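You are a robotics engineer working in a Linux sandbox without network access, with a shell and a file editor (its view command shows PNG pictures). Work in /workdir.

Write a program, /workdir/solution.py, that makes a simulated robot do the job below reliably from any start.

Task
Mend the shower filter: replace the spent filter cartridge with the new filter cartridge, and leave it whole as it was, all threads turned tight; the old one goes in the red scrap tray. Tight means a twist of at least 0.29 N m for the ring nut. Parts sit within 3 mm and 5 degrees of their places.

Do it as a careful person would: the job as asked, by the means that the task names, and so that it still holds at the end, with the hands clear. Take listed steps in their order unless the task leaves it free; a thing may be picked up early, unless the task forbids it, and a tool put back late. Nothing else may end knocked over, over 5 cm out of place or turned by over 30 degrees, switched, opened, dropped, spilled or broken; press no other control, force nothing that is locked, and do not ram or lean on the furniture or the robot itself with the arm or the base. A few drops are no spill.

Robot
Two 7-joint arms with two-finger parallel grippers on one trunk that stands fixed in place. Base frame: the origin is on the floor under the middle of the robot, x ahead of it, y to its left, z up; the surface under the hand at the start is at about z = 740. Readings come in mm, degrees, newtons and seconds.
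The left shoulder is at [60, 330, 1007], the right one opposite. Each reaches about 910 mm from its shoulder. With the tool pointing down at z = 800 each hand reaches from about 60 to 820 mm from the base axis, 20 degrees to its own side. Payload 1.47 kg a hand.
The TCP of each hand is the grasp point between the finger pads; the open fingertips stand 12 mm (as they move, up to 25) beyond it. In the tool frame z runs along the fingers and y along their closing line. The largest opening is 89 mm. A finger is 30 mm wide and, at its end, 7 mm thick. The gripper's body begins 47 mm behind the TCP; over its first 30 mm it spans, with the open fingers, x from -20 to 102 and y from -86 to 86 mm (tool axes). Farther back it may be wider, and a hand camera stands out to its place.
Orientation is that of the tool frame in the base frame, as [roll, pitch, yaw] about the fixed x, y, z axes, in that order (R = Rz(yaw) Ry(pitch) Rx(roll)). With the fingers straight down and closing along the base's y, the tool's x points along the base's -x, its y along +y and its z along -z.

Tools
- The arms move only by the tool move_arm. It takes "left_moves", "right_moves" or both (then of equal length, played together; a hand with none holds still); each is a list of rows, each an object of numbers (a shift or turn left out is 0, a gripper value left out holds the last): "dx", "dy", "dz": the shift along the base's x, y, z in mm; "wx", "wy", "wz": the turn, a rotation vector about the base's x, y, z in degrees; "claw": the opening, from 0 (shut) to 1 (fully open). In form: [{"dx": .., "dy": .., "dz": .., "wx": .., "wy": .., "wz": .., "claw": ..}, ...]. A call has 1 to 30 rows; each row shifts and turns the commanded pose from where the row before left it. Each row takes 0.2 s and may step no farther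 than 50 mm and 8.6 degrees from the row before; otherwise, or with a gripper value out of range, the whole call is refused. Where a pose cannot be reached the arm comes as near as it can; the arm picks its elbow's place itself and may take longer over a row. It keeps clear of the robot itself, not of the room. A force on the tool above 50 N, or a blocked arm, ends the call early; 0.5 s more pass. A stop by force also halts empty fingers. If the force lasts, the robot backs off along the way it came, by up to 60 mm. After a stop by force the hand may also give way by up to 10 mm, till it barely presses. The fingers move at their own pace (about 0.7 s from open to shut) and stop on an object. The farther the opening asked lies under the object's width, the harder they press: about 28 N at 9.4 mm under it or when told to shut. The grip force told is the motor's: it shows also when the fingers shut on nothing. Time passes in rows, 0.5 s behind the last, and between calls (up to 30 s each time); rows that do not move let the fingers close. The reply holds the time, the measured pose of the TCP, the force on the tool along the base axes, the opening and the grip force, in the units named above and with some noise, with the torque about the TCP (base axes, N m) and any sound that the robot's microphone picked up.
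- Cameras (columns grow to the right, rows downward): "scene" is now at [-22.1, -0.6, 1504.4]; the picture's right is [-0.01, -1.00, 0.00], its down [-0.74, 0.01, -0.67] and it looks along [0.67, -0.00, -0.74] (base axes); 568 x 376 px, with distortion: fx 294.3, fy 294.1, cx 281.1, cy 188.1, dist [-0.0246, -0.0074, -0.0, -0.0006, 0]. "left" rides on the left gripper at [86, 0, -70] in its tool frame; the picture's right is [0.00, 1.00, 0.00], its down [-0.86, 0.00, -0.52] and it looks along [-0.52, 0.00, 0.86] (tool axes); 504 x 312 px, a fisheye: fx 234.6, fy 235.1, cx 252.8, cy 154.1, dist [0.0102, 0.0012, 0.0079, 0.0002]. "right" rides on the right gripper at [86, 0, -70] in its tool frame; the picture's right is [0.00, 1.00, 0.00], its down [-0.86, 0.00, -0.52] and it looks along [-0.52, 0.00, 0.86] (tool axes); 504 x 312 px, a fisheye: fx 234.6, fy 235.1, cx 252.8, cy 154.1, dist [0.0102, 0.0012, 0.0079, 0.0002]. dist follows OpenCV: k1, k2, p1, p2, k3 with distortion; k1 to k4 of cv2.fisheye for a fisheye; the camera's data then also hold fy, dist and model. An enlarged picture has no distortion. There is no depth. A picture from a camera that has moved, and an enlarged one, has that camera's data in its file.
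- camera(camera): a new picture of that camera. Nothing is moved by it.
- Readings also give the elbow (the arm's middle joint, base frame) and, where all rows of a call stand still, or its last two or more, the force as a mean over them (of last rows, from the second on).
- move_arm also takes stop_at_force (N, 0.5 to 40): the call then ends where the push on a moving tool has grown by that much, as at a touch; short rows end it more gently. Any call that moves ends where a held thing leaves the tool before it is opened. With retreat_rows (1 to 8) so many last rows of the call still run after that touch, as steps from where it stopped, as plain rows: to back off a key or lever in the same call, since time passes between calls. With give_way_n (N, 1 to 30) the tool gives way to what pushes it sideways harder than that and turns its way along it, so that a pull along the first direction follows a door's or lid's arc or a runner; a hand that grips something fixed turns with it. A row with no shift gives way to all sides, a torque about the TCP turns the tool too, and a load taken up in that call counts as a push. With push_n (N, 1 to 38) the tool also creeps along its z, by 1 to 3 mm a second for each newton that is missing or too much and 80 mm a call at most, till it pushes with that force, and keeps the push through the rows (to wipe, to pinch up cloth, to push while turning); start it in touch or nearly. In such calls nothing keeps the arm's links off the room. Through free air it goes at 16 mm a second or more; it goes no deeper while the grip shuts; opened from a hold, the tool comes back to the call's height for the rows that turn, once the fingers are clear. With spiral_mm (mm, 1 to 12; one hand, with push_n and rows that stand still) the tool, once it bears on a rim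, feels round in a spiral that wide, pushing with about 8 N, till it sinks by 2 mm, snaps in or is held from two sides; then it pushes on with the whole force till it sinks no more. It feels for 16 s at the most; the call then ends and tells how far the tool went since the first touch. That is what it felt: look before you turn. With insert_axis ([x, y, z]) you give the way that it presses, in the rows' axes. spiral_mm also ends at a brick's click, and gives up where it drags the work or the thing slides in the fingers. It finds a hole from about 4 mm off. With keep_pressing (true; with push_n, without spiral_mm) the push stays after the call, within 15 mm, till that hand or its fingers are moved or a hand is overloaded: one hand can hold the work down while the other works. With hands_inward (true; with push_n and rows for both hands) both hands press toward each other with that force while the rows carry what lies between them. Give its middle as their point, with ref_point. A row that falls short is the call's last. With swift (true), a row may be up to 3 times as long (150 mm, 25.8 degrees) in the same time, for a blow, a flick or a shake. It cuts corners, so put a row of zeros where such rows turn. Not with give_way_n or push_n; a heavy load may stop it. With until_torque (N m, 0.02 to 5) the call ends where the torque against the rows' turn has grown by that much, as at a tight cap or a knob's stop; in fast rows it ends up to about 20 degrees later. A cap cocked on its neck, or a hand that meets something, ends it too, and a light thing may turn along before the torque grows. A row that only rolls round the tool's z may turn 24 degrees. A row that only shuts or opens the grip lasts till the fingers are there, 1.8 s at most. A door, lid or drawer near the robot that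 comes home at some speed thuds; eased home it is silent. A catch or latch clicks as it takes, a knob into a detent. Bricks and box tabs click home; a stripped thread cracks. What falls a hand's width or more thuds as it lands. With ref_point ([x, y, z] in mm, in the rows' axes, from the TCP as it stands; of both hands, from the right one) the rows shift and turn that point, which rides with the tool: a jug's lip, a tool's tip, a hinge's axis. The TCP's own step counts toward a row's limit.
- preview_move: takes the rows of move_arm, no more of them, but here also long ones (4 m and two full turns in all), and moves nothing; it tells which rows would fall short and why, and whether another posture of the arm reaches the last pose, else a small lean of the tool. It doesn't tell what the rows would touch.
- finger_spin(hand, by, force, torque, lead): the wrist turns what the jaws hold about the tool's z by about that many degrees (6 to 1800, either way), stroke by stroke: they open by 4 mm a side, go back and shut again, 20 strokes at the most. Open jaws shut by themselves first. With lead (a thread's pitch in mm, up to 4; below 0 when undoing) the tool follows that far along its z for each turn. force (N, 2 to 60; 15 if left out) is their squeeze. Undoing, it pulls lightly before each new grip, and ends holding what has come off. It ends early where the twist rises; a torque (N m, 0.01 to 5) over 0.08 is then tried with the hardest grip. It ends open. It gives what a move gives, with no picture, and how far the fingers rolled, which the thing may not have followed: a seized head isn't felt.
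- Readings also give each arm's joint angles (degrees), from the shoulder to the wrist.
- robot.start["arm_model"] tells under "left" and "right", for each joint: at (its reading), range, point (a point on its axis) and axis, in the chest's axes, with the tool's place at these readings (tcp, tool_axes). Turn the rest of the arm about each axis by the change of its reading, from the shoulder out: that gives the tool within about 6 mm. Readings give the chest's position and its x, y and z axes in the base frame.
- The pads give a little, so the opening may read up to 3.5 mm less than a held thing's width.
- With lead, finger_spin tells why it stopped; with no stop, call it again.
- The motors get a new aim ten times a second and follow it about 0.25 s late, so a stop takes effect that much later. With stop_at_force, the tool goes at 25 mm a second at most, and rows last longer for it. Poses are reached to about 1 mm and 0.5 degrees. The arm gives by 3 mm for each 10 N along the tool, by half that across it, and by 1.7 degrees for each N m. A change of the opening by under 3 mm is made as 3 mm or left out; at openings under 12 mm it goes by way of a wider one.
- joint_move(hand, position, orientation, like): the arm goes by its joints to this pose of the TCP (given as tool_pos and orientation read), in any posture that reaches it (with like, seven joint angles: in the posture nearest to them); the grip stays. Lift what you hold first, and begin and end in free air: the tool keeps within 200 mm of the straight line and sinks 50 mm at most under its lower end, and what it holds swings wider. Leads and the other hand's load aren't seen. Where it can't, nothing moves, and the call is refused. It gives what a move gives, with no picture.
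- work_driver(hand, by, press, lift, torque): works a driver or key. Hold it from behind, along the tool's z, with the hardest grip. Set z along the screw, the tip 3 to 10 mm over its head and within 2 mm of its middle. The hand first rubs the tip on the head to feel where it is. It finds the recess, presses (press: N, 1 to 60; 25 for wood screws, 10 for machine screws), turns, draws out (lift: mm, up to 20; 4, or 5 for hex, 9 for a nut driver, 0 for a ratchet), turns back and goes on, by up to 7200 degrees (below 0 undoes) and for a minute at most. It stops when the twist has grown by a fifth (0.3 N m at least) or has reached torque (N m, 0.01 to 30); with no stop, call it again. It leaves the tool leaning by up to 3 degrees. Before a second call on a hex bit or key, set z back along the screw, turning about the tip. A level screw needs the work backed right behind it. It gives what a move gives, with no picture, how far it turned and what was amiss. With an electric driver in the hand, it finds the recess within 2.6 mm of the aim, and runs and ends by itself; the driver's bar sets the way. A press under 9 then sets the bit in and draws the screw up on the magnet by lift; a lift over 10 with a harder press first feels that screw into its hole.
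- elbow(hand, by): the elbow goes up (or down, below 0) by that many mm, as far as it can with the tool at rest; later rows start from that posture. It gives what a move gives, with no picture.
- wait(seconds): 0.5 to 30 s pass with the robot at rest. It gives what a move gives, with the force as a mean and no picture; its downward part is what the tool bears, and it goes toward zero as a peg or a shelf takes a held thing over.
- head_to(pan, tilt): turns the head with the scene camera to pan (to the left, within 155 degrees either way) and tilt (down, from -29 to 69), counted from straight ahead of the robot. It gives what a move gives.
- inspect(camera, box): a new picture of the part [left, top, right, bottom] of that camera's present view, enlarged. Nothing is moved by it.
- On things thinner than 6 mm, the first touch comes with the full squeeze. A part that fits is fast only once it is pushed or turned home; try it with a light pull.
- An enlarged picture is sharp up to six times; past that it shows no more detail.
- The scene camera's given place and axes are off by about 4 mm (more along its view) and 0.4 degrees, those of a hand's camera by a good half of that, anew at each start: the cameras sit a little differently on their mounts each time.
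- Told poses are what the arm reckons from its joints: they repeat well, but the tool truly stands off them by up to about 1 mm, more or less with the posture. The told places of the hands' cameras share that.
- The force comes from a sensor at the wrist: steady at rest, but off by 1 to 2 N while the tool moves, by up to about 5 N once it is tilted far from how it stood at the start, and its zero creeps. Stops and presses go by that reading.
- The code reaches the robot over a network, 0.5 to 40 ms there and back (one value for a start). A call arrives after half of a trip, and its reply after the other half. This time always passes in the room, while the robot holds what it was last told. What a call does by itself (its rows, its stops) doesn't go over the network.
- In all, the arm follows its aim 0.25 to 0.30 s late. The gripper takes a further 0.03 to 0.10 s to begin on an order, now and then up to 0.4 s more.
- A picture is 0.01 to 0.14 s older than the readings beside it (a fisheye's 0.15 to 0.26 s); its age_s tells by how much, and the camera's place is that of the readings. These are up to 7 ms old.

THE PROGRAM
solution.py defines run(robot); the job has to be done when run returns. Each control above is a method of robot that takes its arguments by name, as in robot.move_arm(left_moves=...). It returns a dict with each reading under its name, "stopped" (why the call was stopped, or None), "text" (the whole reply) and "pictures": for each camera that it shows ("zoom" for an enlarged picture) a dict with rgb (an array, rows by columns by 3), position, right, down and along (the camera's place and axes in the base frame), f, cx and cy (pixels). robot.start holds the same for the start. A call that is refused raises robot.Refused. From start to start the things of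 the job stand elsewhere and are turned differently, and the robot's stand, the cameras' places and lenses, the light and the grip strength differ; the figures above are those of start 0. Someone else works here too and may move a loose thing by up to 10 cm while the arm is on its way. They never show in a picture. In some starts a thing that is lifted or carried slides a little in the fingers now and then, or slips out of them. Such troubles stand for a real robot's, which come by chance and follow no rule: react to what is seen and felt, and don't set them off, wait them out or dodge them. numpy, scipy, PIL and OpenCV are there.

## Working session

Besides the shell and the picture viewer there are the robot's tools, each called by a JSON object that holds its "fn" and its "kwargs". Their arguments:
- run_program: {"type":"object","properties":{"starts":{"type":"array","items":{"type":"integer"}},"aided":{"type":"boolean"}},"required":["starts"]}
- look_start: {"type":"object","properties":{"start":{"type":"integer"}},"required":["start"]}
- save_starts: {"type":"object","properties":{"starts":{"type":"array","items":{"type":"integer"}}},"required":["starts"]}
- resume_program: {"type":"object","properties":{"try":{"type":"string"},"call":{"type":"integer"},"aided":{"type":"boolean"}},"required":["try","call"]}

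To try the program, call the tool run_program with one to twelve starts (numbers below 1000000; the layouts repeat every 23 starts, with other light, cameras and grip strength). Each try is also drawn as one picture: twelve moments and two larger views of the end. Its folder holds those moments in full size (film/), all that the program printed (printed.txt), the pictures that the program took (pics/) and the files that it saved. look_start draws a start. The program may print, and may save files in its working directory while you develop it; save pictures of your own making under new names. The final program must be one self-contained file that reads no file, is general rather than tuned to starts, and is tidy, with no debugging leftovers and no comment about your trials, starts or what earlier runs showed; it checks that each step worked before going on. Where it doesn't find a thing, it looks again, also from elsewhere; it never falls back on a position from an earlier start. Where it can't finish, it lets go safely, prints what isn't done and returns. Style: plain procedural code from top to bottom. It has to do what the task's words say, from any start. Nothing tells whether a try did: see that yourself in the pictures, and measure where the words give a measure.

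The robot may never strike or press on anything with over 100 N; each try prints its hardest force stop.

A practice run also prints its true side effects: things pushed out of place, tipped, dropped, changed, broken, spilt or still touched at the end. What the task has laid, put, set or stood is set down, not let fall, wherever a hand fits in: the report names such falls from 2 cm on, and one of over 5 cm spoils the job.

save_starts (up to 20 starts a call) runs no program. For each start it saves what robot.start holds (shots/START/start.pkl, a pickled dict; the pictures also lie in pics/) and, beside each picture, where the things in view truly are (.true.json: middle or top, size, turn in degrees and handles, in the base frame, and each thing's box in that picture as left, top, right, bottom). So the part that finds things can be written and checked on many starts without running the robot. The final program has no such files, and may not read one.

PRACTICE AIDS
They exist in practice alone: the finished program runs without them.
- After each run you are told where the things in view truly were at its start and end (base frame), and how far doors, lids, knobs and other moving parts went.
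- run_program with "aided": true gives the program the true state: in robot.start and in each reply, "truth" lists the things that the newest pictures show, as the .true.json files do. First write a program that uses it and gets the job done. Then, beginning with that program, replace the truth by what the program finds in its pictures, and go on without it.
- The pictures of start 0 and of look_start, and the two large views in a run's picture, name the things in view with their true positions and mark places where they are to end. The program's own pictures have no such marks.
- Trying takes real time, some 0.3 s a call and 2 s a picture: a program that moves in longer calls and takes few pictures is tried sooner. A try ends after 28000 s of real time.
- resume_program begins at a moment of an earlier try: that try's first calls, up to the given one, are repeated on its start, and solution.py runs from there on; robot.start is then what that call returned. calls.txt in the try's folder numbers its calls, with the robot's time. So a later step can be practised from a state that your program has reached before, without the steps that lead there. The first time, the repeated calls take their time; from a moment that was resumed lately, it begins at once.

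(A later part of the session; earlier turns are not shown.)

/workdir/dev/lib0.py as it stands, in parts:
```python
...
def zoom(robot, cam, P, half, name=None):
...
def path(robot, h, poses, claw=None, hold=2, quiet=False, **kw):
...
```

```bash
cd /workdir; cat > dev/sl.py <<'EOF'
import glob,sys,re,numpy as np
for f in sorted(glob.glob('runs/%s_*/log.txt'%sys.argv[1])):
    L=open(f).read().split('\n'); print(f,len(L)); ref=None; prev=None
    for l in L:
        m=re.match(r'(\w+) t=(\S+) \[(.*?)\] (\d+) .* rel \[(.*?)\] w (\S+)',l)
        if not m:
            if l: print('   ',l[:200])
            continue
        rel=np.array(m[5].split(),float); c=np.array(m[3].split(','),float)
        odd = int(m[4])>2
        if m[1]=='shut': ref=rel
        if m[1] in('up','carry','down') and np.linalg.norm(rel-ref)>1.5: odd=True
        if m[1] in('hover','at') and (abs(rel[1])>3 or prev is not None and np.linalg.norm(c-prev)>3): odd=True
        prev=c
        if odd: print('   ',l)
EOF
python3 dev/sl.py 012
```

```text
runs/012_start1/log.txt 28
    carry t=15.7 [500.0, -31.0, 901.0] 0 [32.0, 32.0, 72.0] rel [12.3 -0.8 31. ] w 31.6
runs/012_start10/log.txt 28
runs/012_start11/log.txt 28
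runs/012_start13/log.txt 9
         text: ['heard: thud', 'stopped in row 10 (right hand): the held thing left the tool; the commanded pose is now the measured one']
    carry t=17.3 [545.0, -113.0, 756.0] 90 [32.0, 32.0, 72.0] rel [141.8  68.5 118.1] w 15.1
    lost t=17.3 [545.0, -113.0, 756.0] 90 [32.0, 32.0, 72.0] rel [141.8  68.5 118.1] w 15.1
runs/012_start14/log.txt 28
runs/012_start15/log.txt 28
runs/012_start16/log.txt 9
         text: ['heard: thud', 'stopped in row 4 (right hand): the held thing left the tool; the commanded pose is now the measured one']
    carry t=16.2 [584.0, -95.0, 757.0] 92 [32.0, 32.0, 72.0] rel [ 51.1   6.7 180.1] w 14.7
    lost t=16.2 [470.0, -78.0, 756.0] 90 [32.0, 32.0, 72.0] rel [145.8   7.5 114.5] w 14.7
runs/012_start3/log.txt 28
runs/012_start5/log.txt 8
         text: ['heard: thud', 'stopped in row 4 (right hand): the held thing left the tool; the commanded pose is now the measured one']
    carry t=13.0 [604.0, -107.0, 759.0] 90 [32.0, 32.0, 72.0] rel [ 76.6  43.  158.8] w 14.4
    lost t=13.0 [604.0, -111.0, 756.0] 90 [32.0, 32.0, 72.0] rel [ 77.9  39.  161.6] w 14.4
runs/012_start6/log.txt 9
         text: ['heard: thud', 'stopped in row 10 (right hand): the held thing left the tool; the commanded pose is now the measured one']
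    carry t=15.9 [561.0, -86.0, 767.0] 74 [32.0, 32.0, 72.0] rel [131.6  97.4 111.2] w 15.2
    lost t=15.9 [561.0, -80.0, 756.0] 90 [32.0, 32.0, 72.0] rel [139.7 103.  119. ] w 15.2
```

```bash
cd /workdir; mkdir -p src; cat > src/vision.py <<'EOF'
import cv2
import numpy as np
from scipy.spatial.transform import Rotation

UP = np.array([0.0, 0.0, 1.0])

# Each part is round. Its profile runs from the foot outward and up, as (radius, height, 1 where
# the surface from there to the next point has the part's colour).
CARTRIDGE = [(4.5, 0, 1), (16, 0.01, 1), (16, 5, 1), (15, 5.01, 0), (15, 57, 1), (16, 57.01, 1), (16, 62, 1),
             (6.5, 62.01, 1), (6.5, 70, 1), (4.5, 72, 1), (0, 72.01, 1)]
PROFILE = {
    'new': CARTRIDGE,
    'old': [(r, z, 1) for r, z, _ in CARTRIDGE],
    'strainer': [(7.2, 0, 1), (16, 0.01, 1), (16.5, 0.5, 1), (16.5, 13.5, 1), (16, 14, 1), (7.2, 13.99, 1), (7.2, 0, 1)],
    'nut': [(24.5, 0, 1), (28, 0.01, 1), (28.8, 1, 1), (28.8, 17, 1), (28, 18, 1), (24.5, 17.99, 1), (24.5, 0, 1)],
    'base': [(24.5, -19, 0), (24.5, -7, 0), (17, -7.01, 1), (17, -1.5, 1), (15.5, 0, 1), (4, 0.01, 1), (4, 10, 1),
             (2.5, 12, 1), (0, 12.01, 1)],
}
DOME_BANDS = [(21.6, 15.3), (21.6, 16.8), (21.6, 84.0), (21.6, 85.5)]


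def unit(v):
    return v / np.maximum(np.linalg.norm(v, axis=-1, keepdims=True), 1e-9)


def frame_of(axis):
    """A right-handed frame whose third column is the axis."""
    first = unit(np.cross([0, 1, 0] if abs(axis[2]) > 0.7 else UP, axis))
    return np.column_stack([first, np.cross(axis, first), axis])


def project(pic, points):
    """Pixels of points in an enlarged (distortion-free) picture."""
    d = (points - pic['position']) @ pic['axes']
    return d[..., :2] / np.maximum(d[..., 2:], 1.0) * pic['f'] + [pic['cx'], pic['cy']]


def rays(pic, pixels):
    d = (pixels - np.array([pic['cx'], pic['cy']])) / pic['f']
    return np.concatenate([d, np.ones_like(d[..., :1])], -1) @ pic['axes'].T


def sample(image, pixels):
    grid = np.asarray(pixels, np.float32).reshape(len(pixels), -1, 2)
    out = cv2.remap(image, grid[..., 0], grid[..., 1], cv2.INTER_LINEAR, borderMode=cv2.BORDER_REPLICATE)
    return out.reshape(np.shape(pixels)[:-1] + image.shape[2:])


def ramp(x, low, high):
    return np.clip((x - low) / (high - low), 0, 1)


def colour_map(rgb, name):
    """How well each pixel matches the colour of that thing, from 0 to 1."""
    r, g, b = np.moveaxis(rgb + 4, -1, 0)
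    if name == 'strainer':
        return ramp(g / np.maximum(r, b), 1.1, 1.5)
    if name == 'new':
        return ramp(g / r, 1.45, 2.0) * ramp(g / b, 0.5, 0.62) * ramp(b / g, 0.9, 1.1)
    if name == 'nut':
        return ramp(b / g, 1.6, 2.2) * ramp(b / r, 2.0, 3.0)
    if name == 'old':
        return ramp(r / g, 1.15, 1.5) * ramp(r / b, 1.3, 1.9)
    if name == 'base':
        return ramp(b / r, 1.7, 1.3) * ramp(r / b, 1.9, 1.4) * ramp(g, 75, 50)


def first_hit(name, eye, directions):
    """Casts rays, given in the part's frame, at its profile: 1 on its colour, 0 elsewhere on it, -1 on a miss."""
    profile = np.array(PROFILE[name], float)
    r0, z0, colour = profile[:-1].T
    r1, z1, _ = profile[1:].T
    slope = (r1 - r0) / (z1 - z0)
    d = directions[:, None, :]
    k0, k1 = r0 + slope * (eye[2] - z0), slope * d[..., 2]
    a = d[..., 0] ** 2 + d[..., 1] ** 2 - k1 ** 2
    b = d[..., 0] * eye[0] + d[..., 1] * eye[1] - k0 * k1
    c = eye[0] ** 2 + eye[1] ** 2 - k0 ** 2
    root = np.sqrt(np.maximum(b * b - a * c, 0))
    t = np.stack([(-b - root) / a, (-b + root) / a])
    share = (eye[2] + t * d[..., 2] - z0) / (z1 - z0)
    t = np.where((root > 0) & (t > 0) & (share >= 0) & (share <= 1), t, np.inf).min(0)
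    return np.where(np.isfinite(t.min(1)), colour[t.argmin(1)], -1)


def outline(name, foot, axis, eye):
    """Points (part's frame) at which the part's colour ends as seen from eye, with the outward directions."""
    eye = (eye - foot) @ frame_of(axis)
    profile = np.array(DOME_BANDS if name == 'dome' else PROFILE[name], float)
    points, tangents = [], []
    for r, z in profile[:, :2]:
        a = np.linspace(0, 2 * np.pi, int(3 * r), endpoint=False)
        points.append(np.column_stack([r * np.cos(a), r * np.sin(a), np.full_like(a, z)]))
        tangents.append(np.column_stack([-np.sin(a), np.cos(a), 0 * a]))
    for (r0, z0), (r1, z1) in zip(profile[:-1, :2], profile[1:, :2]):
        if r0 == r1 and abs(z1 - z0) > 3 and r0 < np.hypot(*eye[:2]) and name != 'dome':
            z = np.linspace(z0, z1, int(abs(z1 - z0) / 1.5) + 2)[1:-1]
            for sign in (-1, 1):
                a = np.arctan2(eye[1], eye[0]) + sign * np.arccos(r0 / np.hypot(*eye[:2]))
                points.append(np.column_stack([np.full_like(z, r0 * np.cos(a)), np.full_like(z, r0 * np.sin(a)), z]))
                tangents.append(np.tile(UP, (len(z), 1)))
    points = np.vstack(points)
    across = unit(np.cross(np.vstack(tangents), points - eye))
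    one, other = (first_hit(name, eye, points + s * across - eye) for s in (-0.08, 0.08))
    keep = (one == 1) != (other == 1)
    return points[keep], (across * np.where(one == 1, 1, -1)[:, None])[keep]


def find_edges(pic, colour, pixels, normals, reach):
    """Along each normal, the offset (pixels) of the best edge out of the colour, and its quality from 0 to 1."""
    step = max(0.7, reach / 14)
    t = np.arange(-reach - 4 * step, reach + 4.5 * step, step)
    grid = pixels[:, None] + normals[:, None] * t[:, None]
    match, rgb = sample(colour, grid), sample(pic['rgb'], grid)
    drop = np.maximum(match[:, :-6] - match[:, 6:], 0)
    contrast = np.linalg.norm(rgb[:, 4:-2] - rgb[:, 2:-4], axis=-1)
    t = t[3:-3]
    best = np.clip((drop * contrast * np.exp(-(t / reach) ** 2)).argmax(1), 1, len(t) - 2)
    rows = np.arange(len(best))
    near = contrast[rows[:, None], best[:, None] + [-1, 0, 1]]
    shift = np.clip((near[:, 0] - near[:, 2]) / np.minimum(2 * (near @ [1, -2, 1]), -1e-3), -1, 1)
    inside = ((pixels > 3) & (pixels < np.array(colour.shape[::-1]) - 4)).all(1)
    return t[best] + shift * step, ramp(drop[rows, best], 0.1, 0.5) * inside


def fit(pic, name, foot, axis, reach=8.0, give=(20, 20, 20), give_tilt=(0.3, 0.3)):
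    """Fits a part's outline to a picture. give and give_tilt tell how far the guess may be off (mm, radians).
    Returns the foot, the axis and the share of the outline that was seen."""
    colour = colour_map(pic['rgb'], name)
    drift, firm = np.zeros(5), 1 / np.r_[give, give_tilt] ** 2
    middle = UP * np.mean([z for _, z, _ in PROFILE[name]])
    for span in np.geomspace(reach, 0.9, 9):
        frame = frame_of(axis)
        local, outward = outline(name, foot, axis, pic['position'])
        points, centre = foot + local @ frame.T, foot + frame @ middle
        outward = outward @ frame.T
        pixels = project(pic, points)
        normals = project(pic, points + outward) - pixels
        scale = np.linalg.norm(normals, axis=1)
        offset, quality = find_edges(pic, colour, pixels, unit(normals), max(2.5, span * np.median(scale)))
        gap = offset / scale
        slopes = np.column_stack([outward, np.cross(points - centre, outward) @ frame[:, :2]])
        change = np.zeros(5)
        for width in np.array([1.5, 0.7, 0.4, 0.3]) * span:
            weight = quality / (1 + ((gap - slopes @ change) / width) ** 2) ** 2 / (0.3 * span) ** 2
            change = np.linalg.solve(slopes.T @ (slopes * weight[:, None]) + np.diag(firm),
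                                     slopes.T @ (weight * gap) - firm * drift)
        drift += change
        axis = Rotation.from_rotvec(frame[:, :2] @ change[3:]).apply(axis)
        foot = centre + change[:3] - axis * middle[2]
    pic['dbg'] = pixels, pixels + unit(normals) * offset[:, None], quality, gap, local
    return foot, axis, np.mean(quality * (abs(gap) < max(0.5, 1.5 / np.median(scale))))
EOF
cat > dev/vt.py <<'EOF'
import sys, json, glob, time, numpy as np, cv2
sys.path.insert(0,'/workdir/src')
from vision import *
np.set_printoptions(precision=2, suppress=True, linewidth=160)
def load(path):
    p = json.load(open(path+'.json')); im = cv2.imread(path+'.png')[:, :, ::-1]
    p['rgb'] = cv2.GaussianBlur(im.astype(np.float32), (0,0), 0.8)
    p['position'] = np.array(p['position']); p['axes'] = np.column_stack([p['right'], p['down'], p['along']])
    return p
def draw(p, k=1.5, flip=True):
    im = cv2.resize((255*(np.clip(p['rgb'][:, :, ::-1],0,255)/255)**.7).astype(np.uint8), None, fx=k, fy=k)
    if 'dbg' in p:
        for a, b, q in zip(*p['dbg'][:3]):
            cv2.circle(im, (int((a[0]+.5)*k), int((a[1]+.5)*k)), 1, (0,255,255) if q>.5 and np.linalg.norm(a-b)<1.5 else (0,0,255), -1)
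    return np.ascontiguousarray(im[::-1, ::-1] if flip else im)
if __name__ == '__main__':
    Z = sorted(glob.glob('/workdir/runs/008_start12/pics/*zoom.json')); Z = [z[:-5] for z in Z]; print([z[-8:] for z in Z])
    Y = [z[:-5] for z in sorted(glob.glob('/workdir/runs/003_start0/pics/*zoom.json'))]
    out = []
    for z, name, foot in ((Z[1],'strainer',[658,-100,855]),(Z[2],'strainer',[658,-100,873]),(Z[3],'strainer',[528,-100,740]),(Z[4],'old',[658,-100,821]),(Z[4],'base',[658,-100,793]),(Y[3],'nut',[658,-100,776]),(Y[6],'nut',[658,-100,776]),(Y[7],'new',[541,-120,740])):
        p = load(z); t=time.time()
        f, a, s = fit(p, name, np.array(foot, float), UP)
        print(name, f-foot, np.degrees(a[:2]), round(s,2), round(time.time()-t,2))
        out.append(draw(p, 1))
    cv2.imwrite('/workdir/m0.png', np.vstack([np.hstack(out[:4]), np.hstack(out[4:])]))
EOF
python3 dev/vt.py
```

```text
['186_zoom', '200_zoom', '221_zoom', '229_zoom', '242_zoom', '246_zoom']
strainer [ 3.88 -1.22 -1.37] [-0.26  0.05] 1.0 0.01
strainer [ 4.27 -1.86 -2.65] [ 3.51 -1.07] 0.64 0.01
strainer [ 4.38 -1.61 -1.37] [ 0.51 -0.02] 1.0 0.01
old [ 2.16 -0.5   2.09] [-5.3   1.53] 0.41 0.02
base [-2.49  0.43  1.68] [-11.75   3.63] 0.56 0.01
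nut [-2.53  0.72  5.52] [ 6.41 -0.18] 0.42 0.01
nut [-3.51 -1.99  2.21] [3.68 2.29] 0.4 0.01
new [-1.54 -1.19  2.5 ] [ 0.03 -1.56] 0.73 0.01
```

View /workdir/m0.png

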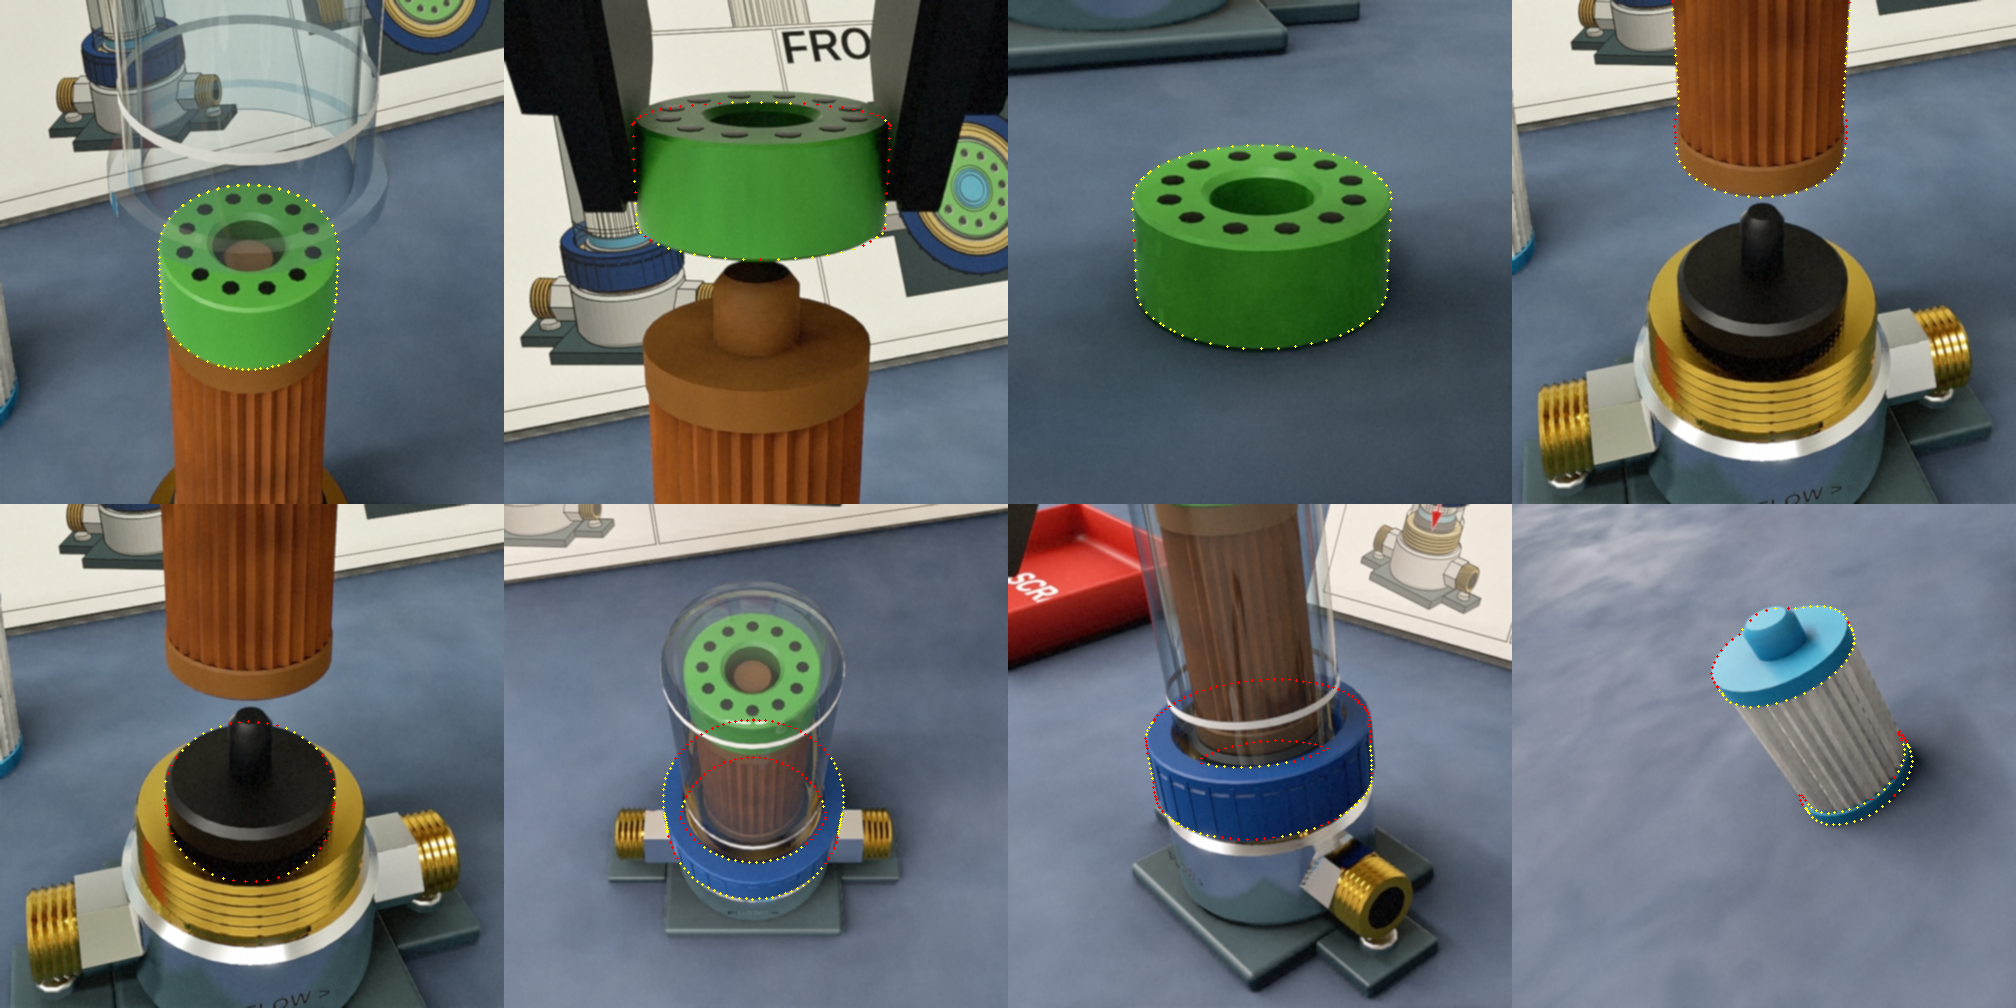

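```bash
cd /workdir; ls; ls dev src runs; cat dev/lib0.py; cat dev/e6.py
```

```text
dev
m0.png
m1.png
pics
runs
shots
solution.py
src
start0
dev:
e1.py
e2.py
e3.py
e4.py
e5.py
e6.py
kin.py
lib0.py
ov.py
sl.py
vt.py

runs:
003_start0
004_start12
005_start12
006_start12
007_start12
008_start12
009_start12
010_start0
010_start1
010_start10
010_start11
010_start13
010_start14
010_start15
010_start16
010_start20
010_start3
010_start5
010_start6
011_start0
012_start1
012_start10
012_start11
012_start13
012_start14
012_start15
012_start16
012_start3
012_start5
012_start6

src:
vision.py
import numpy as np, cv2
from scipy.spatial.transform import Rotation as Rot
S = {}
def upd(r):
    S['r'] = r
    return r
def pose(h):
    r = S['r']
    return np.array(r[h+'_tool_pos'], float), Rot.from_euler('xyz', r[h+'_orientation'], degrees=True)
def down(yaw=0, lean=0):
    return Rot.from_euler('z', yaw, degrees=True)*Rot.from_euler('y', -lean, degrees=True)*Rot.from_euler('xyz', [180,0,180], degrees=True)
def brief(r, h):
    print('  t=%.1f'%r['time_s'], h, r[h+'_tool_pos'], r[h+'_orientation'], 'F', r[h+'_wrist_force'], 'T', r[h+'_ft_torque'], 'w', r[h+'_gripper_width'], r[h+'_gripper_force'], 'stopped', r['stopped'])
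def goto(robot, h, p=None, R=None, claw=None, step=40, astep=8, hold=0, **kw):
    p0, R0 = pose(h)
    p = p0 if p is None else np.array(p, float)
    R = R0 if R is None else R
    w = (R*R0.inv()).as_rotvec(degrees=True)
    n = max(1, int(np.ceil(np.linalg.norm(p-p0)/step)), int(np.ceil(np.linalg.norm(w)/astep)))
    d = (p-p0)/n; w = w/n
    row = dict(dx=d[0], dy=d[1], dz=d[2], wx=w[0], wy=w[1], wz=w[2])
    if claw is not None: row['claw'] = claw
    rows = [dict((k, float(v)) for k, v in row.items())]*n + [{'dx':0}]*hold
    while rows:
        r = upd(robot.move_arm(**{h+'_moves': rows[:30]}, **kw)); rows = rows[30:]
        if r['stopped']: break
    brief(r, h)
    return r
def save(name, pic):
    cv2.imwrite(name+'.png', pic['rgb'][:, :, ::-1])
def proj(pic, P):
    P = np.atleast_2d(P) - np.array(pic['position'])
    x, y, z = P@np.array(pic['right']), P@np.array(pic['down']), P@np.array(pic['along'])
    d = pic.get('dist'); fy = pic.get('fy', pic['f'])
    if pic.get('model') == 'fisheye':
        r = np.hypot(x, y); th = np.arctan2(r, z)
        td = th*(1+d[0]*th**2+d[1]*th**4+d[2]*th**6+d[3]*th**8)
        u, v = x/np.maximum(r,1e-9)*td, y/np.maximum(r,1e-9)*td
    else:
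        u, v = x/z, y/z
        if d is not None:
            r2 = u*u+v*v; k = 1+d[0]*r2+d[1]*r2**2+d[4]*r2**3
            u, v = u*k+2*d[2]*u*v+d[3]*(r2+2*u*u), v*k+d[2]*(r2+2*v*v)+2*d[3]*u*v
    return np.stack([pic['f']*u+pic['cx'], fy*v+pic['cy']], -1)
def zoom(robot, cam, P, half, name=None):
    pic = robot.camera(camera=cam)['pictures'][cam]
    u, v = proj(pic, P)[0]
    H, W = pic['rgb'].shape[:2]
    box = [int(max(0,u-half)), int(max(0,v-half)), int(min(W-1,u+half)), int(min(H-1,v+half))]
    r = robot.inspect(camera=cam, box=box)
    z = r['pictures']['zoom']
    print(name, box, {k:(v if k!='rgb' else v.shape) for k, v in z.items()})
    if name: save(name, z); save(name+'_full', pic)
    return z
def truth(r, name):
    t = r['truth']
    t = t['things'] if isinstance(t, dict) and 'things' in t else t
    for x in t:
        if x['name'] == name: return x
def tr(robot, cam=None, names=('ring nut','clear filter dome','strainer ring','spent filter cartridge','new filter cartridge')):
    r = robot.camera(camera=cam) if cam else S['r']
    print('     truth:', [(x['name'][:9], x['centre'], x['yaw'], x['tilt']) for x in r['truth'] if x['name'] in names])
    return r
def rows(robot, h, rs, **kw):
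    r = upd(robot.move_arm(**{h+'_moves': rs}, **kw)); brief(r, h)
    extra = [l for l in r['text'].split('\n') if not l.startswith(('left_','right_','time_s','chest','head pan','left joints','right joints','stops so far'))]
    if extra and 'as was asked' not in extra[0]: print('     text:', extra)
    return r
Z = {'dx': 0}
def uvec(az): return np.array([np.cos(np.radians(az)), np.sin(np.radians(az)), 0])
def swing(robot, h, C, deg, rise=0, step=6, hold=2, **kw):
    n = int(np.ceil(abs(deg)/step)); p, _ = pose(h)
    return rows(robot, h, [{'wz': deg/n, 'dz': rise/n}]*n+[Z]*hold, ref_point=[C[0]-p[0], C[1]-p[1], 0], **kw)
def claw(robot, h, w):
    return rows(robot, h, [{'claw': w/89}, Z, Z])
AIM = {}
def sync(h):
    AIM[h] = pose(h)
def path(robot, h, poses, claw=None, hold=2, quiet=False, **kw):
    if h not in AIM: sync(h)
    rs = []; p0, R0 = AIM[h]
    for p, R in poses:
        d = p-p0; w = (R*R0.inv()).as_rotvec(degrees=True)
        rs.append(dict(zip(('dx','dy','dz','wx','wy','wz'), map(float, np.r_[d, w])))); p0, R0 = p, R
    if claw is not None: rs[0]['claw'] = claw/89
    rs += [Z]*hold
    AIM[h] = p0, R0
    while rs:
        r = upd(robot.move_arm(**{h+'_moves': rs[:30]}, **kw)); rs = rs[30:]
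        if r['stopped']: sync(h); break
    extra = [l for l in r['text'].split('\n') if not l.startswith(('left_','right_','time_s','chest','head pan','left joints','right joints','stops so far'))]
    if not quiet: brief(r, h)
    if extra and 'as was asked' not in extra[0]: print('     text:', extra)
    if 'out of reach' in r['text']: raise RuntimeError('short')
    return r
def line(robot, h, p=None, R=None, step=40, astep=8, **kw):
    if h not in AIM: sync(h)
    p0, R0 = AIM[h]
    p = p0 if p is None else np.array(p, float); R = R0 if R is None else R
    w = (R*R0.inv()).as_rotvec(degrees=True)
    n = max(1, int(np.ceil(np.linalg.norm(p-p0)/step)), int(np.ceil(np.linalg.norm(w)/astep)))
    return path(robot, h, [(p0+(p-p0)*k/n, Rot.from_rotvec(w*k/n, degrees=True)*R0) for k in range(1, n+1)], **kw)
def shift(robot, h, d, **kw):
    if h not in AIM: sync(h)
    return line(robot, h, AIM[h][0]+d, **kw)
def arc(robot, h, C, deg, rise=0, astep=8, **kw):
    p0, R0 = AIM[h]; n = int(np.ceil(abs(deg)/astep)); C = np.array([C[0], C[1], 0.])
    ps = []
    for k in range(1, n+1):
        T = Rot.from_euler('z', deg*k/n, degrees=True)
        ps.append((C+T.apply(p0-C)+[0,0,rise*k/n], T*R0))
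    return path(robot, h, ps, **kw)

def jmove(robot, h, p, R, like):
    r = upd(robot.joint_move(hand=h, position=[float(v) for v in p], orientation=R.as_euler('xyz', degrees=True).tolist(), like=like))
    brief(r, h); print(r[h+'_joint angles']); AIM[h] = np.array(p, float), R
def look(robot, cam, name, names=('ring nut','clear filter dome','strainer ring','spent filter cartridge')):
    r = tr(robot, cam, names); save(name, r['pictures'][cam]); return r
def gp(C, zc, az, lean, w, back=4):
    tip = 12+np.sqrt(55**2-(35.47-(89-w)/2)**2)-42.04
    t = np.radians(lean)
    return np.array([C[0], C[1], zc+tip*np.cos(t)+15*np.sin(t)])-uvec(az)*(back+tip*np.sin(t)-15*np.cos(t))
def run(robot):
    upd(robot.start); N = 'new filter cartridge'
    r = robot.camera(camera='scene')
    t = truth(robot.start, N) or truth(r, N)
    P = np.array(t['centre'])
    h = 'right' if P[1] < 30 else 'left'; s = 1 if h == 'right' else -1
    o = 'left' if h == 'right' else 'right'
    line(robot, o, [350, s*400, 1050], down(), quiet=True)
    def see(tag):
        r = robot.camera(camera=h); t = truth(r, N) or truth(robot.camera(camera='scene'), N)
        p, R = pose(h)
        print(tag, 't=%.1f'%S['r']['time_s'], t['centre'], t['tilt'], t['size'], 'rel', np.round(R.inv().apply(t['centre']-p),1), 'w', S['r'][h+'_gripper_width'])
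        return np.array(t['centre']), t['tilt']
    lean = 35
    for k in range(3):
        az = np.degrees(np.arctan2(P[1]+s*330, P[0]-60)) - s*22
        R = down(az, lean); u = uvec(az)
        for j in range(3):
            G = gp(P, 780, az, lean, 32, 6)
            line(robot, h, G+[0,0,140], R, claw=60, quiet=True)
            Q, tilt = see('hover')
            if np.linalg.norm(Q-P) < 3: break
            P = Q
        line(robot, h, G, step=15, quiet=True)
        see('at')
        shift(robot, h, [0,0,0], claw=15, quiet=True)
        see('shut')
        shift(robot, h, [0,0,125], step=15, quiet=True)
        Q, tilt = see('up')
        for D in ([500, -s*30], [600, -s*250], [520, -s*(100+40*k)]):
            if S['r'][h+'_gripper_width'] < 25: break
            az = np.degrees(np.arctan2(D[1]+s*330, D[0]-60)) - s*35
            line(robot, h, gp(D, 905, az, lean, 32, 6), down(az, lean), step=20, quiet=True)
            Q, tilt = see('carry')
        if S['r'][h+'_gripper_width'] < 25:
            robot.wait(seconds=3); see('lost'); return
        shift(robot, h, [0,0,-100], step=20, quiet=True)
        shift(robot, h, [0,0,-30], step=2, stop_at_force=3, quiet=True)
        see('down')
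        shift(robot, h, [0,0,0], claw=60, quiet=True)
        shift(robot, h, [0,0,140], quiet=True)
        P, tilt = see('left')
        if tilt > 20: return
_run = run
def run(robot):
    import sys, traceback
    out = sys.stdout; sys.stdout = open('log.txt', 'w')
    try: _run(robot)
    except Exception: traceback.print_exc(file=sys.stdout); print('EXC', file=out)
    sys.stdout.close(); sys.stdout = out
```

```bash
cd /workdir; cat src/vision.py; cat dev/vt.py; cat dev/kin.py
```

```text
import cv2
import numpy as np
from scipy.spatial.transform import Rotation

UP = np.array([0.0, 0.0, 1.0])

# Each part is round. Its profile runs from the foot outward and up, as (radius, height, 1 where
# the surface from there to the next point has the part's colour).
CARTRIDGE = [(4.5, 0, 1), (16, 0.01, 1), (16, 5, 1), (15, 5.01, 0), (15, 57, 1), (16, 57.01, 1), (16, 62, 1),
             (6.5, 62.01, 1), (6.5, 70, 1), (4.5, 72, 1), (0, 72.01, 1)]
PROFILE = {
    'new': CARTRIDGE,
    'old': [(r, z, 1) for r, z, _ in CARTRIDGE],
    'strainer': [(7.2, 0, 1), (16, 0.01, 1), (16.5, 0.5, 1), (16.5, 13.5, 1), (16, 14, 1), (7.2, 13.99, 1), (7.2, 0, 1)],
    'nut': [(24.5, 0, 1), (28, 0.01, 1), (28.8, 1, 1), (28.8, 17, 1), (28, 18, 1), (24.5, 17.99, 1), (24.5, 0, 1)],
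    'base': [(24.5, -19, 0), (24.5, -7, 0), (17, -7.01, 1), (17, -1.5, 1), (15.5, 0, 1), (4, 0.01, 1), (4, 10, 1),
             (2.5, 12, 1), (0, 12.01, 1)],
}
DOME_BANDS = [(21.6, 15.3), (21.6, 16.8), (21.6, 84.0), (21.6, 85.5)]


def unit(v):
    return v / np.maximum(np.linalg.norm(v, axis=-1, keepdims=True), 1e-9)


def frame_of(axis):
    """A right-handed frame whose third column is the axis."""
    first = unit(np.cross([0, 1, 0] if abs(axis[2]) > 0.7 else UP, axis))
    return np.column_stack([first, np.cross(axis, first), axis])


def project(pic, points):
    """Pixels of points in an enlarged (distortion-free) picture."""
    d = (points - pic['position']) @ pic['axes']
    return d[..., :2] / np.maximum(d[..., 2:], 1.0) * pic['f'] + [pic['cx'], pic['cy']]


def rays(pic, pixels):
    d = (pixels - np.array([pic['cx'], pic['cy']])) / pic['f']
    return np.concatenate([d, np.ones_like(d[..., :1])], -1) @ pic['axes'].T


def sample(image, pixels):
    grid = np.asarray(pixels, np.float32).reshape(len(pixels), -1, 2)
    out = cv2.remap(image, grid[..., 0], grid[..., 1], cv2.INTER_LINEAR, borderMode=cv2.BORDER_REPLICATE)
    return out.reshape(np.shape(pixels)[:-1] + image.shape[2:])


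def ramp(x, low, high):
    return np.clip((x - low) / (high - low), 0, 1)


def colour_map(rgb, name):
    """How well each pixel matches the colour of that thing, from 0 to 1."""
    r, g, b = np.moveaxis(rgb + 4, -1, 0)
    if name == 'strainer':
        return ramp(g / np.maximum(r, b), 1.1, 1.5)
    if name == 'new':
        return ramp(g / r, 1.45, 2.0) * ramp(g / b, 0.5, 0.62) * ramp(b / g, 0.9, 1.1)
    if name == 'nut':
        return ramp(b / g, 1.6, 2.2) * ramp(b / r, 2.0, 3.0)
    if name == 'old':
        return ramp(r / g, 1.15, 1.5) * ramp(r / b, 1.3, 1.9)
    if name == 'base':
        return ramp(b / r, 1.7, 1.3) * ramp(r / b, 1.9, 1.4) * ramp(g, 75, 50)


def first_hit(name, eye, directions):
    """Casts rays, given in the part's frame, at its profile: 1 on its colour, 0 elsewhere on it, -1 on a miss."""
    profile = np.array(PROFILE[name], float)
    r0, z0, colour = profile[:-1].T
    r1, z1, _ = profile[1:].T
    slope = (r1 - r0) / (z1 - z0)
    d = directions[:, None, :]
    k0, k1 = r0 + slope * (eye[2] - z0), slope * d[..., 2]
    a = d[..., 0] ** 2 + d[..., 1] ** 2 - k1 ** 2
    b = d[..., 0] * eye[0] + d[..., 1] * eye[1] - k0 * k1
    c = eye[0] ** 2 + eye[1] ** 2 - k0 ** 2
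    root = np.sqrt(np.maximum(b * b - a * c, 0))
    t = np.stack([(-b - root) / a, (-b + root) / a])
    share = (eye[2] + t * d[..., 2] - z0) / (z1 - z0)
    t = np.where((root > 0) & (t > 0) & (share >= 0) & (share <= 1), t, np.inf).min(0)
    return np.where(np.isfinite(t.min(1)), colour[t.argmin(1)], -1)


def outline(name, foot, axis, eye):
    """Points (part's frame) at which the part's colour ends as seen from eye, with the outward directions."""
    eye = (eye - foot) @ frame_of(axis)
    profile = np.array(DOME_BANDS if name == 'dome' else PROFILE[name], float)
    points, tangents = [], []
    for r, z in profile[:, :2]:
        a = np.linspace(0, 2 * np.pi, int(3 * r), endpoint=False)
        points.append(np.column_stack([r * np.cos(a), r * np.sin(a), np.full_like(a, z)]))
        tangents.append(np.column_stack([-np.sin(a), np.cos(a), 0 * a]))
    for (r0, z0), (r1, z1) in zip(profile[:-1, :2], profile[1:, :2]):
        if r0 == r1 and abs(z1 - z0) > 3 and r0 < np.hypot(*eye[:2]) and name != 'dome':
            z = np.linspace(z0, z1, int(abs(z1 - z0) / 1.5) + 2)[1:-1]
            for sign in (-1, 1):
                a = np.arctan2(eye[1], eye[0]) + sign * np.arccos(r0 / np.hypot(*eye[:2]))
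                points.append(np.column_stack([np.full_like(z, r0 * np.cos(a)), np.full_like(z, r0 * np.sin(a)), z]))
                tangents.append(np.tile(UP, (len(z), 1)))
    points = np.vstack(points)
    across = unit(np.cross(np.vstack(tangents), points - eye))
    one, other = (first_hit(name, eye, points + s * across - eye) for s in (-0.08, 0.08))
    keep = (one == 1) != (other == 1)
    return points[keep], (across * np.where(one == 1, 1, -1)[:, None])[keep]


def find_edges(pic, colour, pixels, normals, reach):
    """Along each normal, the offset (pixels) of the best edge out of the colour, and its quality from 0 to 1."""
    step = max(0.7, reach / 14)
    t = np.arange(-reach - 4 * step, reach + 4.5 * step, step)
    grid = pixels[:, None] + normals[:, None] * t[:, None]
    match, rgb = sample(colour, grid), sample(pic['rgb'], grid)
    drop = np.maximum(match[:, :-6] - match[:, 6:], 0)
    contrast = np.linalg.norm(rgb[:, 4:-2] - rgb[:, 2:-4], axis=-1)
    t = t[3:-3]
    best = np.clip((drop * contrast * np.exp(-(t / reach) ** 2)).argmax(1), 1, len(t) - 2)
    rows = np.arange(len(best))
    near = contrast[rows[:, None], best[:, None] + [-1, 0, 1]]
    shift = np.clip((near[:, 0] - near[:, 2]) / np.minimum(2 * (near @ [1, -2, 1]), -1e-3), -1, 1)
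    inside = ((pixels > 3) & (pixels < np.array(colour.shape[::-1]) - 4)).all(1)
    return t[best] + shift * step, ramp(drop[rows, best], 0.1, 0.5) * inside


def fit(pic, name, foot, axis, reach=8.0, give=(20, 20, 20), give_tilt=(0.3, 0.3)):
    """Fits a part's outline to a picture. give and give_tilt tell how far the guess may be off (mm, radians).
    Returns the foot, the axis and the share of the outline that was seen."""
    colour = colour_map(pic['rgb'], name)
    drift, firm = np.zeros(5), 1 / np.r_[give, give_tilt] ** 2
    middle = UP * np.mean([z for _, z, _ in PROFILE[name]])
    for span in np.geomspace(reach, 0.9, 9):
        frame = frame_of(axis)
        local, outward = outline(name, foot, axis, pic['position'])
        points, centre = foot + local @ frame.T, foot + frame @ middle
        outward = outward @ frame.T
        pixels = project(pic, points)
        normals = project(pic, points + outward) - pixels
        scale = np.linalg.norm(normals, axis=1)
        offset, quality = find_edges(pic, colour, pixels, unit(normals), max(2.5, span * np.median(scale)))
        gap = offset / scale
        slopes = np.column_stack([outward, np.cross(points - centre, outward) @ frame[:, :2]])
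        change = np.zeros(5)
        for width in np.array([1.5, 0.7, 0.4, 0.3]) * span:
            weight = quality / (1 + ((gap - slopes @ change) / width) ** 2) ** 2 / (0.3 * span) ** 2
            change = np.linalg.solve(slopes.T @ (slopes * weight[:, None]) + np.diag(firm),
                                     slopes.T @ (weight * gap) - firm * drift)
        drift += change
        axis = Rotation.from_rotvec(frame[:, :2] @ change[3:]).apply(axis)
        foot = centre + change[:3] - axis * middle[2]
    pic['dbg'] = pixels, pixels + unit(normals) * offset[:, None], quality, gap, local
    return foot, axis, np.mean(quality * (abs(gap) < max(0.5, 1.5 / np.median(scale))))
import sys, json, glob, time, numpy as np, cv2
sys.path.insert(0,'/workdir/src')
from vision import *
np.set_printoptions(precision=2, suppress=True, linewidth=160)
def load(path):
    p = json.load(open(path+'.json')); im = cv2.imread(path+'.png')[:, :, ::-1]
    p['rgb'] = cv2.GaussianBlur(im.astype(np.float32), (0,0), 0.8)
    p['position'] = np.array(p['position']); p['axes'] = np.column_stack([p['right'], p['down'], p['along']])
    return p
def draw(p, k=1.5, flip=True):
    im = cv2.resize((255*(np.clip(p['rgb'][:, :, ::-1],0,255)/255)**.7).astype(np.uint8), None, fx=k, fy=k)
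    if 'dbg' in p:
        for a, b, q in zip(*p['dbg'][:3]):
            cv2.circle(im, (int((a[0]+.5)*k), int((a[1]+.5)*k)), 1, (0,255,255) if q>.5 and np.linalg.norm(a-b)<1.5 else (0,0,255), -1)
    return np.ascontiguousarray(im[::-1, ::-1] if flip else im)
if __name__ == '__main__':
    Z = sorted(glob.glob('/workdir/runs/008_start12/pics/*zoom.json')); Z = [z[:-5] for z in Z]; print([z[-8:] for z in Z])
    Y = [z[:-5] for z in sorted(glob.glob('/workdir/runs/003_start0/pics/*zoom.json'))]
    out = []
    for z, name, foot in ((Z[1],'strainer',[658,-100,855]),(Z[2],'strainer',[658,-100,873]),(Z[3],'strainer',[528,-100,740]),(Z[4],'old',[658,-100,821]),(Z[4],'base',[658,-100,793]),(Y[3],'nut',[658,-100,776]),(Y[6],'nut',[658,-100,776]),(Y[7],'new',[541,-120,740])):
        p = load(z); t=time.time()
        f, a, s = fit(p, name, np.array(foot, float), UP)
        print(name, f-foot, np.degrees(a[:2]), round(s,2), round(time.time()-t,2))
        out.append(draw(p, 1))
    cv2.imwrite('/workdir/m0.png', np.vstack([np.hstack(out[:4]), np.hstack(out[4:])]))
import numpy as np, pickle
from scipy.spatial.transform import Rotation as Rot
from lib0 import down, uvec
st = pickle.load(open('/workdir/shots/0/start.pkl','rb'))
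def rot(a, t):
    K = np.array([[0,-a[2],a[1]],[a[2],0,-a[0]],[-a[1],a[0],0]])
    return np.eye(3)+np.sin(t)*K+(1-np.cos(t))*K@K
def fk(h, q):
    m = st['arm_model'][h]; R = np.eye(3); t = np.array([0,0,1007.]); P=[]; A=[]
    for p, a, d in zip(m['point'], m['axis'], np.radians(np.array(q)-m['at'])):
        p = np.array(p); a = np.array(a)/np.linalg.norm(a)
        P.append(R@p+t); A.append(R@a)
        Q = rot(a, d); t = t+R@(p-Q@p); R = R@Q
    return R@m['tcp']+t, R@np.array(m['tool_axes']).T, np.array(P), np.array(A)
def ik(h, p, R, q0, q3=0, it=60):
    q = np.array(q0, float); q[2] = q3; free=[0,1,3,4,5,6]; Rm = R.as_matrix()
    for i in range(it):
        x, M, P, A = fk(h, q)
        e = np.r_[(p-x)/300, Rot.from_matrix(Rm@M.T).as_rotvec()]
        if np.linalg.norm(e) < 1e-4: return (q+180)%360-180
        J = np.c_[np.cross(A, x-P)/300, A].T[:, free]
        dq = J.T@np.linalg.solve(J@J.T+1e-4*np.eye(6), e)
        q[free] += np.degrees(dq*min(1, .4/np.abs(dq).max()))
    return None
if __name__ == '__main__':
    np.set_printoptions(precision=0, suppress=True, linewidth=150)
    print(fk('right',[2.5, 65.8, -1.2, 56.8, -124.3, -56.9, -104.9])[0])
    for h, C in (('right',[658,-100]),('right',[708,100]),('left',[658,100])):
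      for q3 in (0,-40):
        print(h, C, q3)
        for az in range(-60,100,20):
            if h=='left': az=-az
            p = np.array([*C,799.])-8*uvec(az); R = down(az,45)
            a = ik(h,p,R,[20,40,0,100,10,40,-150],q3)
            if a is None: print(az,None); continue
            b = ik(h,p,R,[a[0],a[1],a[2],a[3],a[4]+180,-a[5],a[6]+180],q3)
            print(az,a,b)
```

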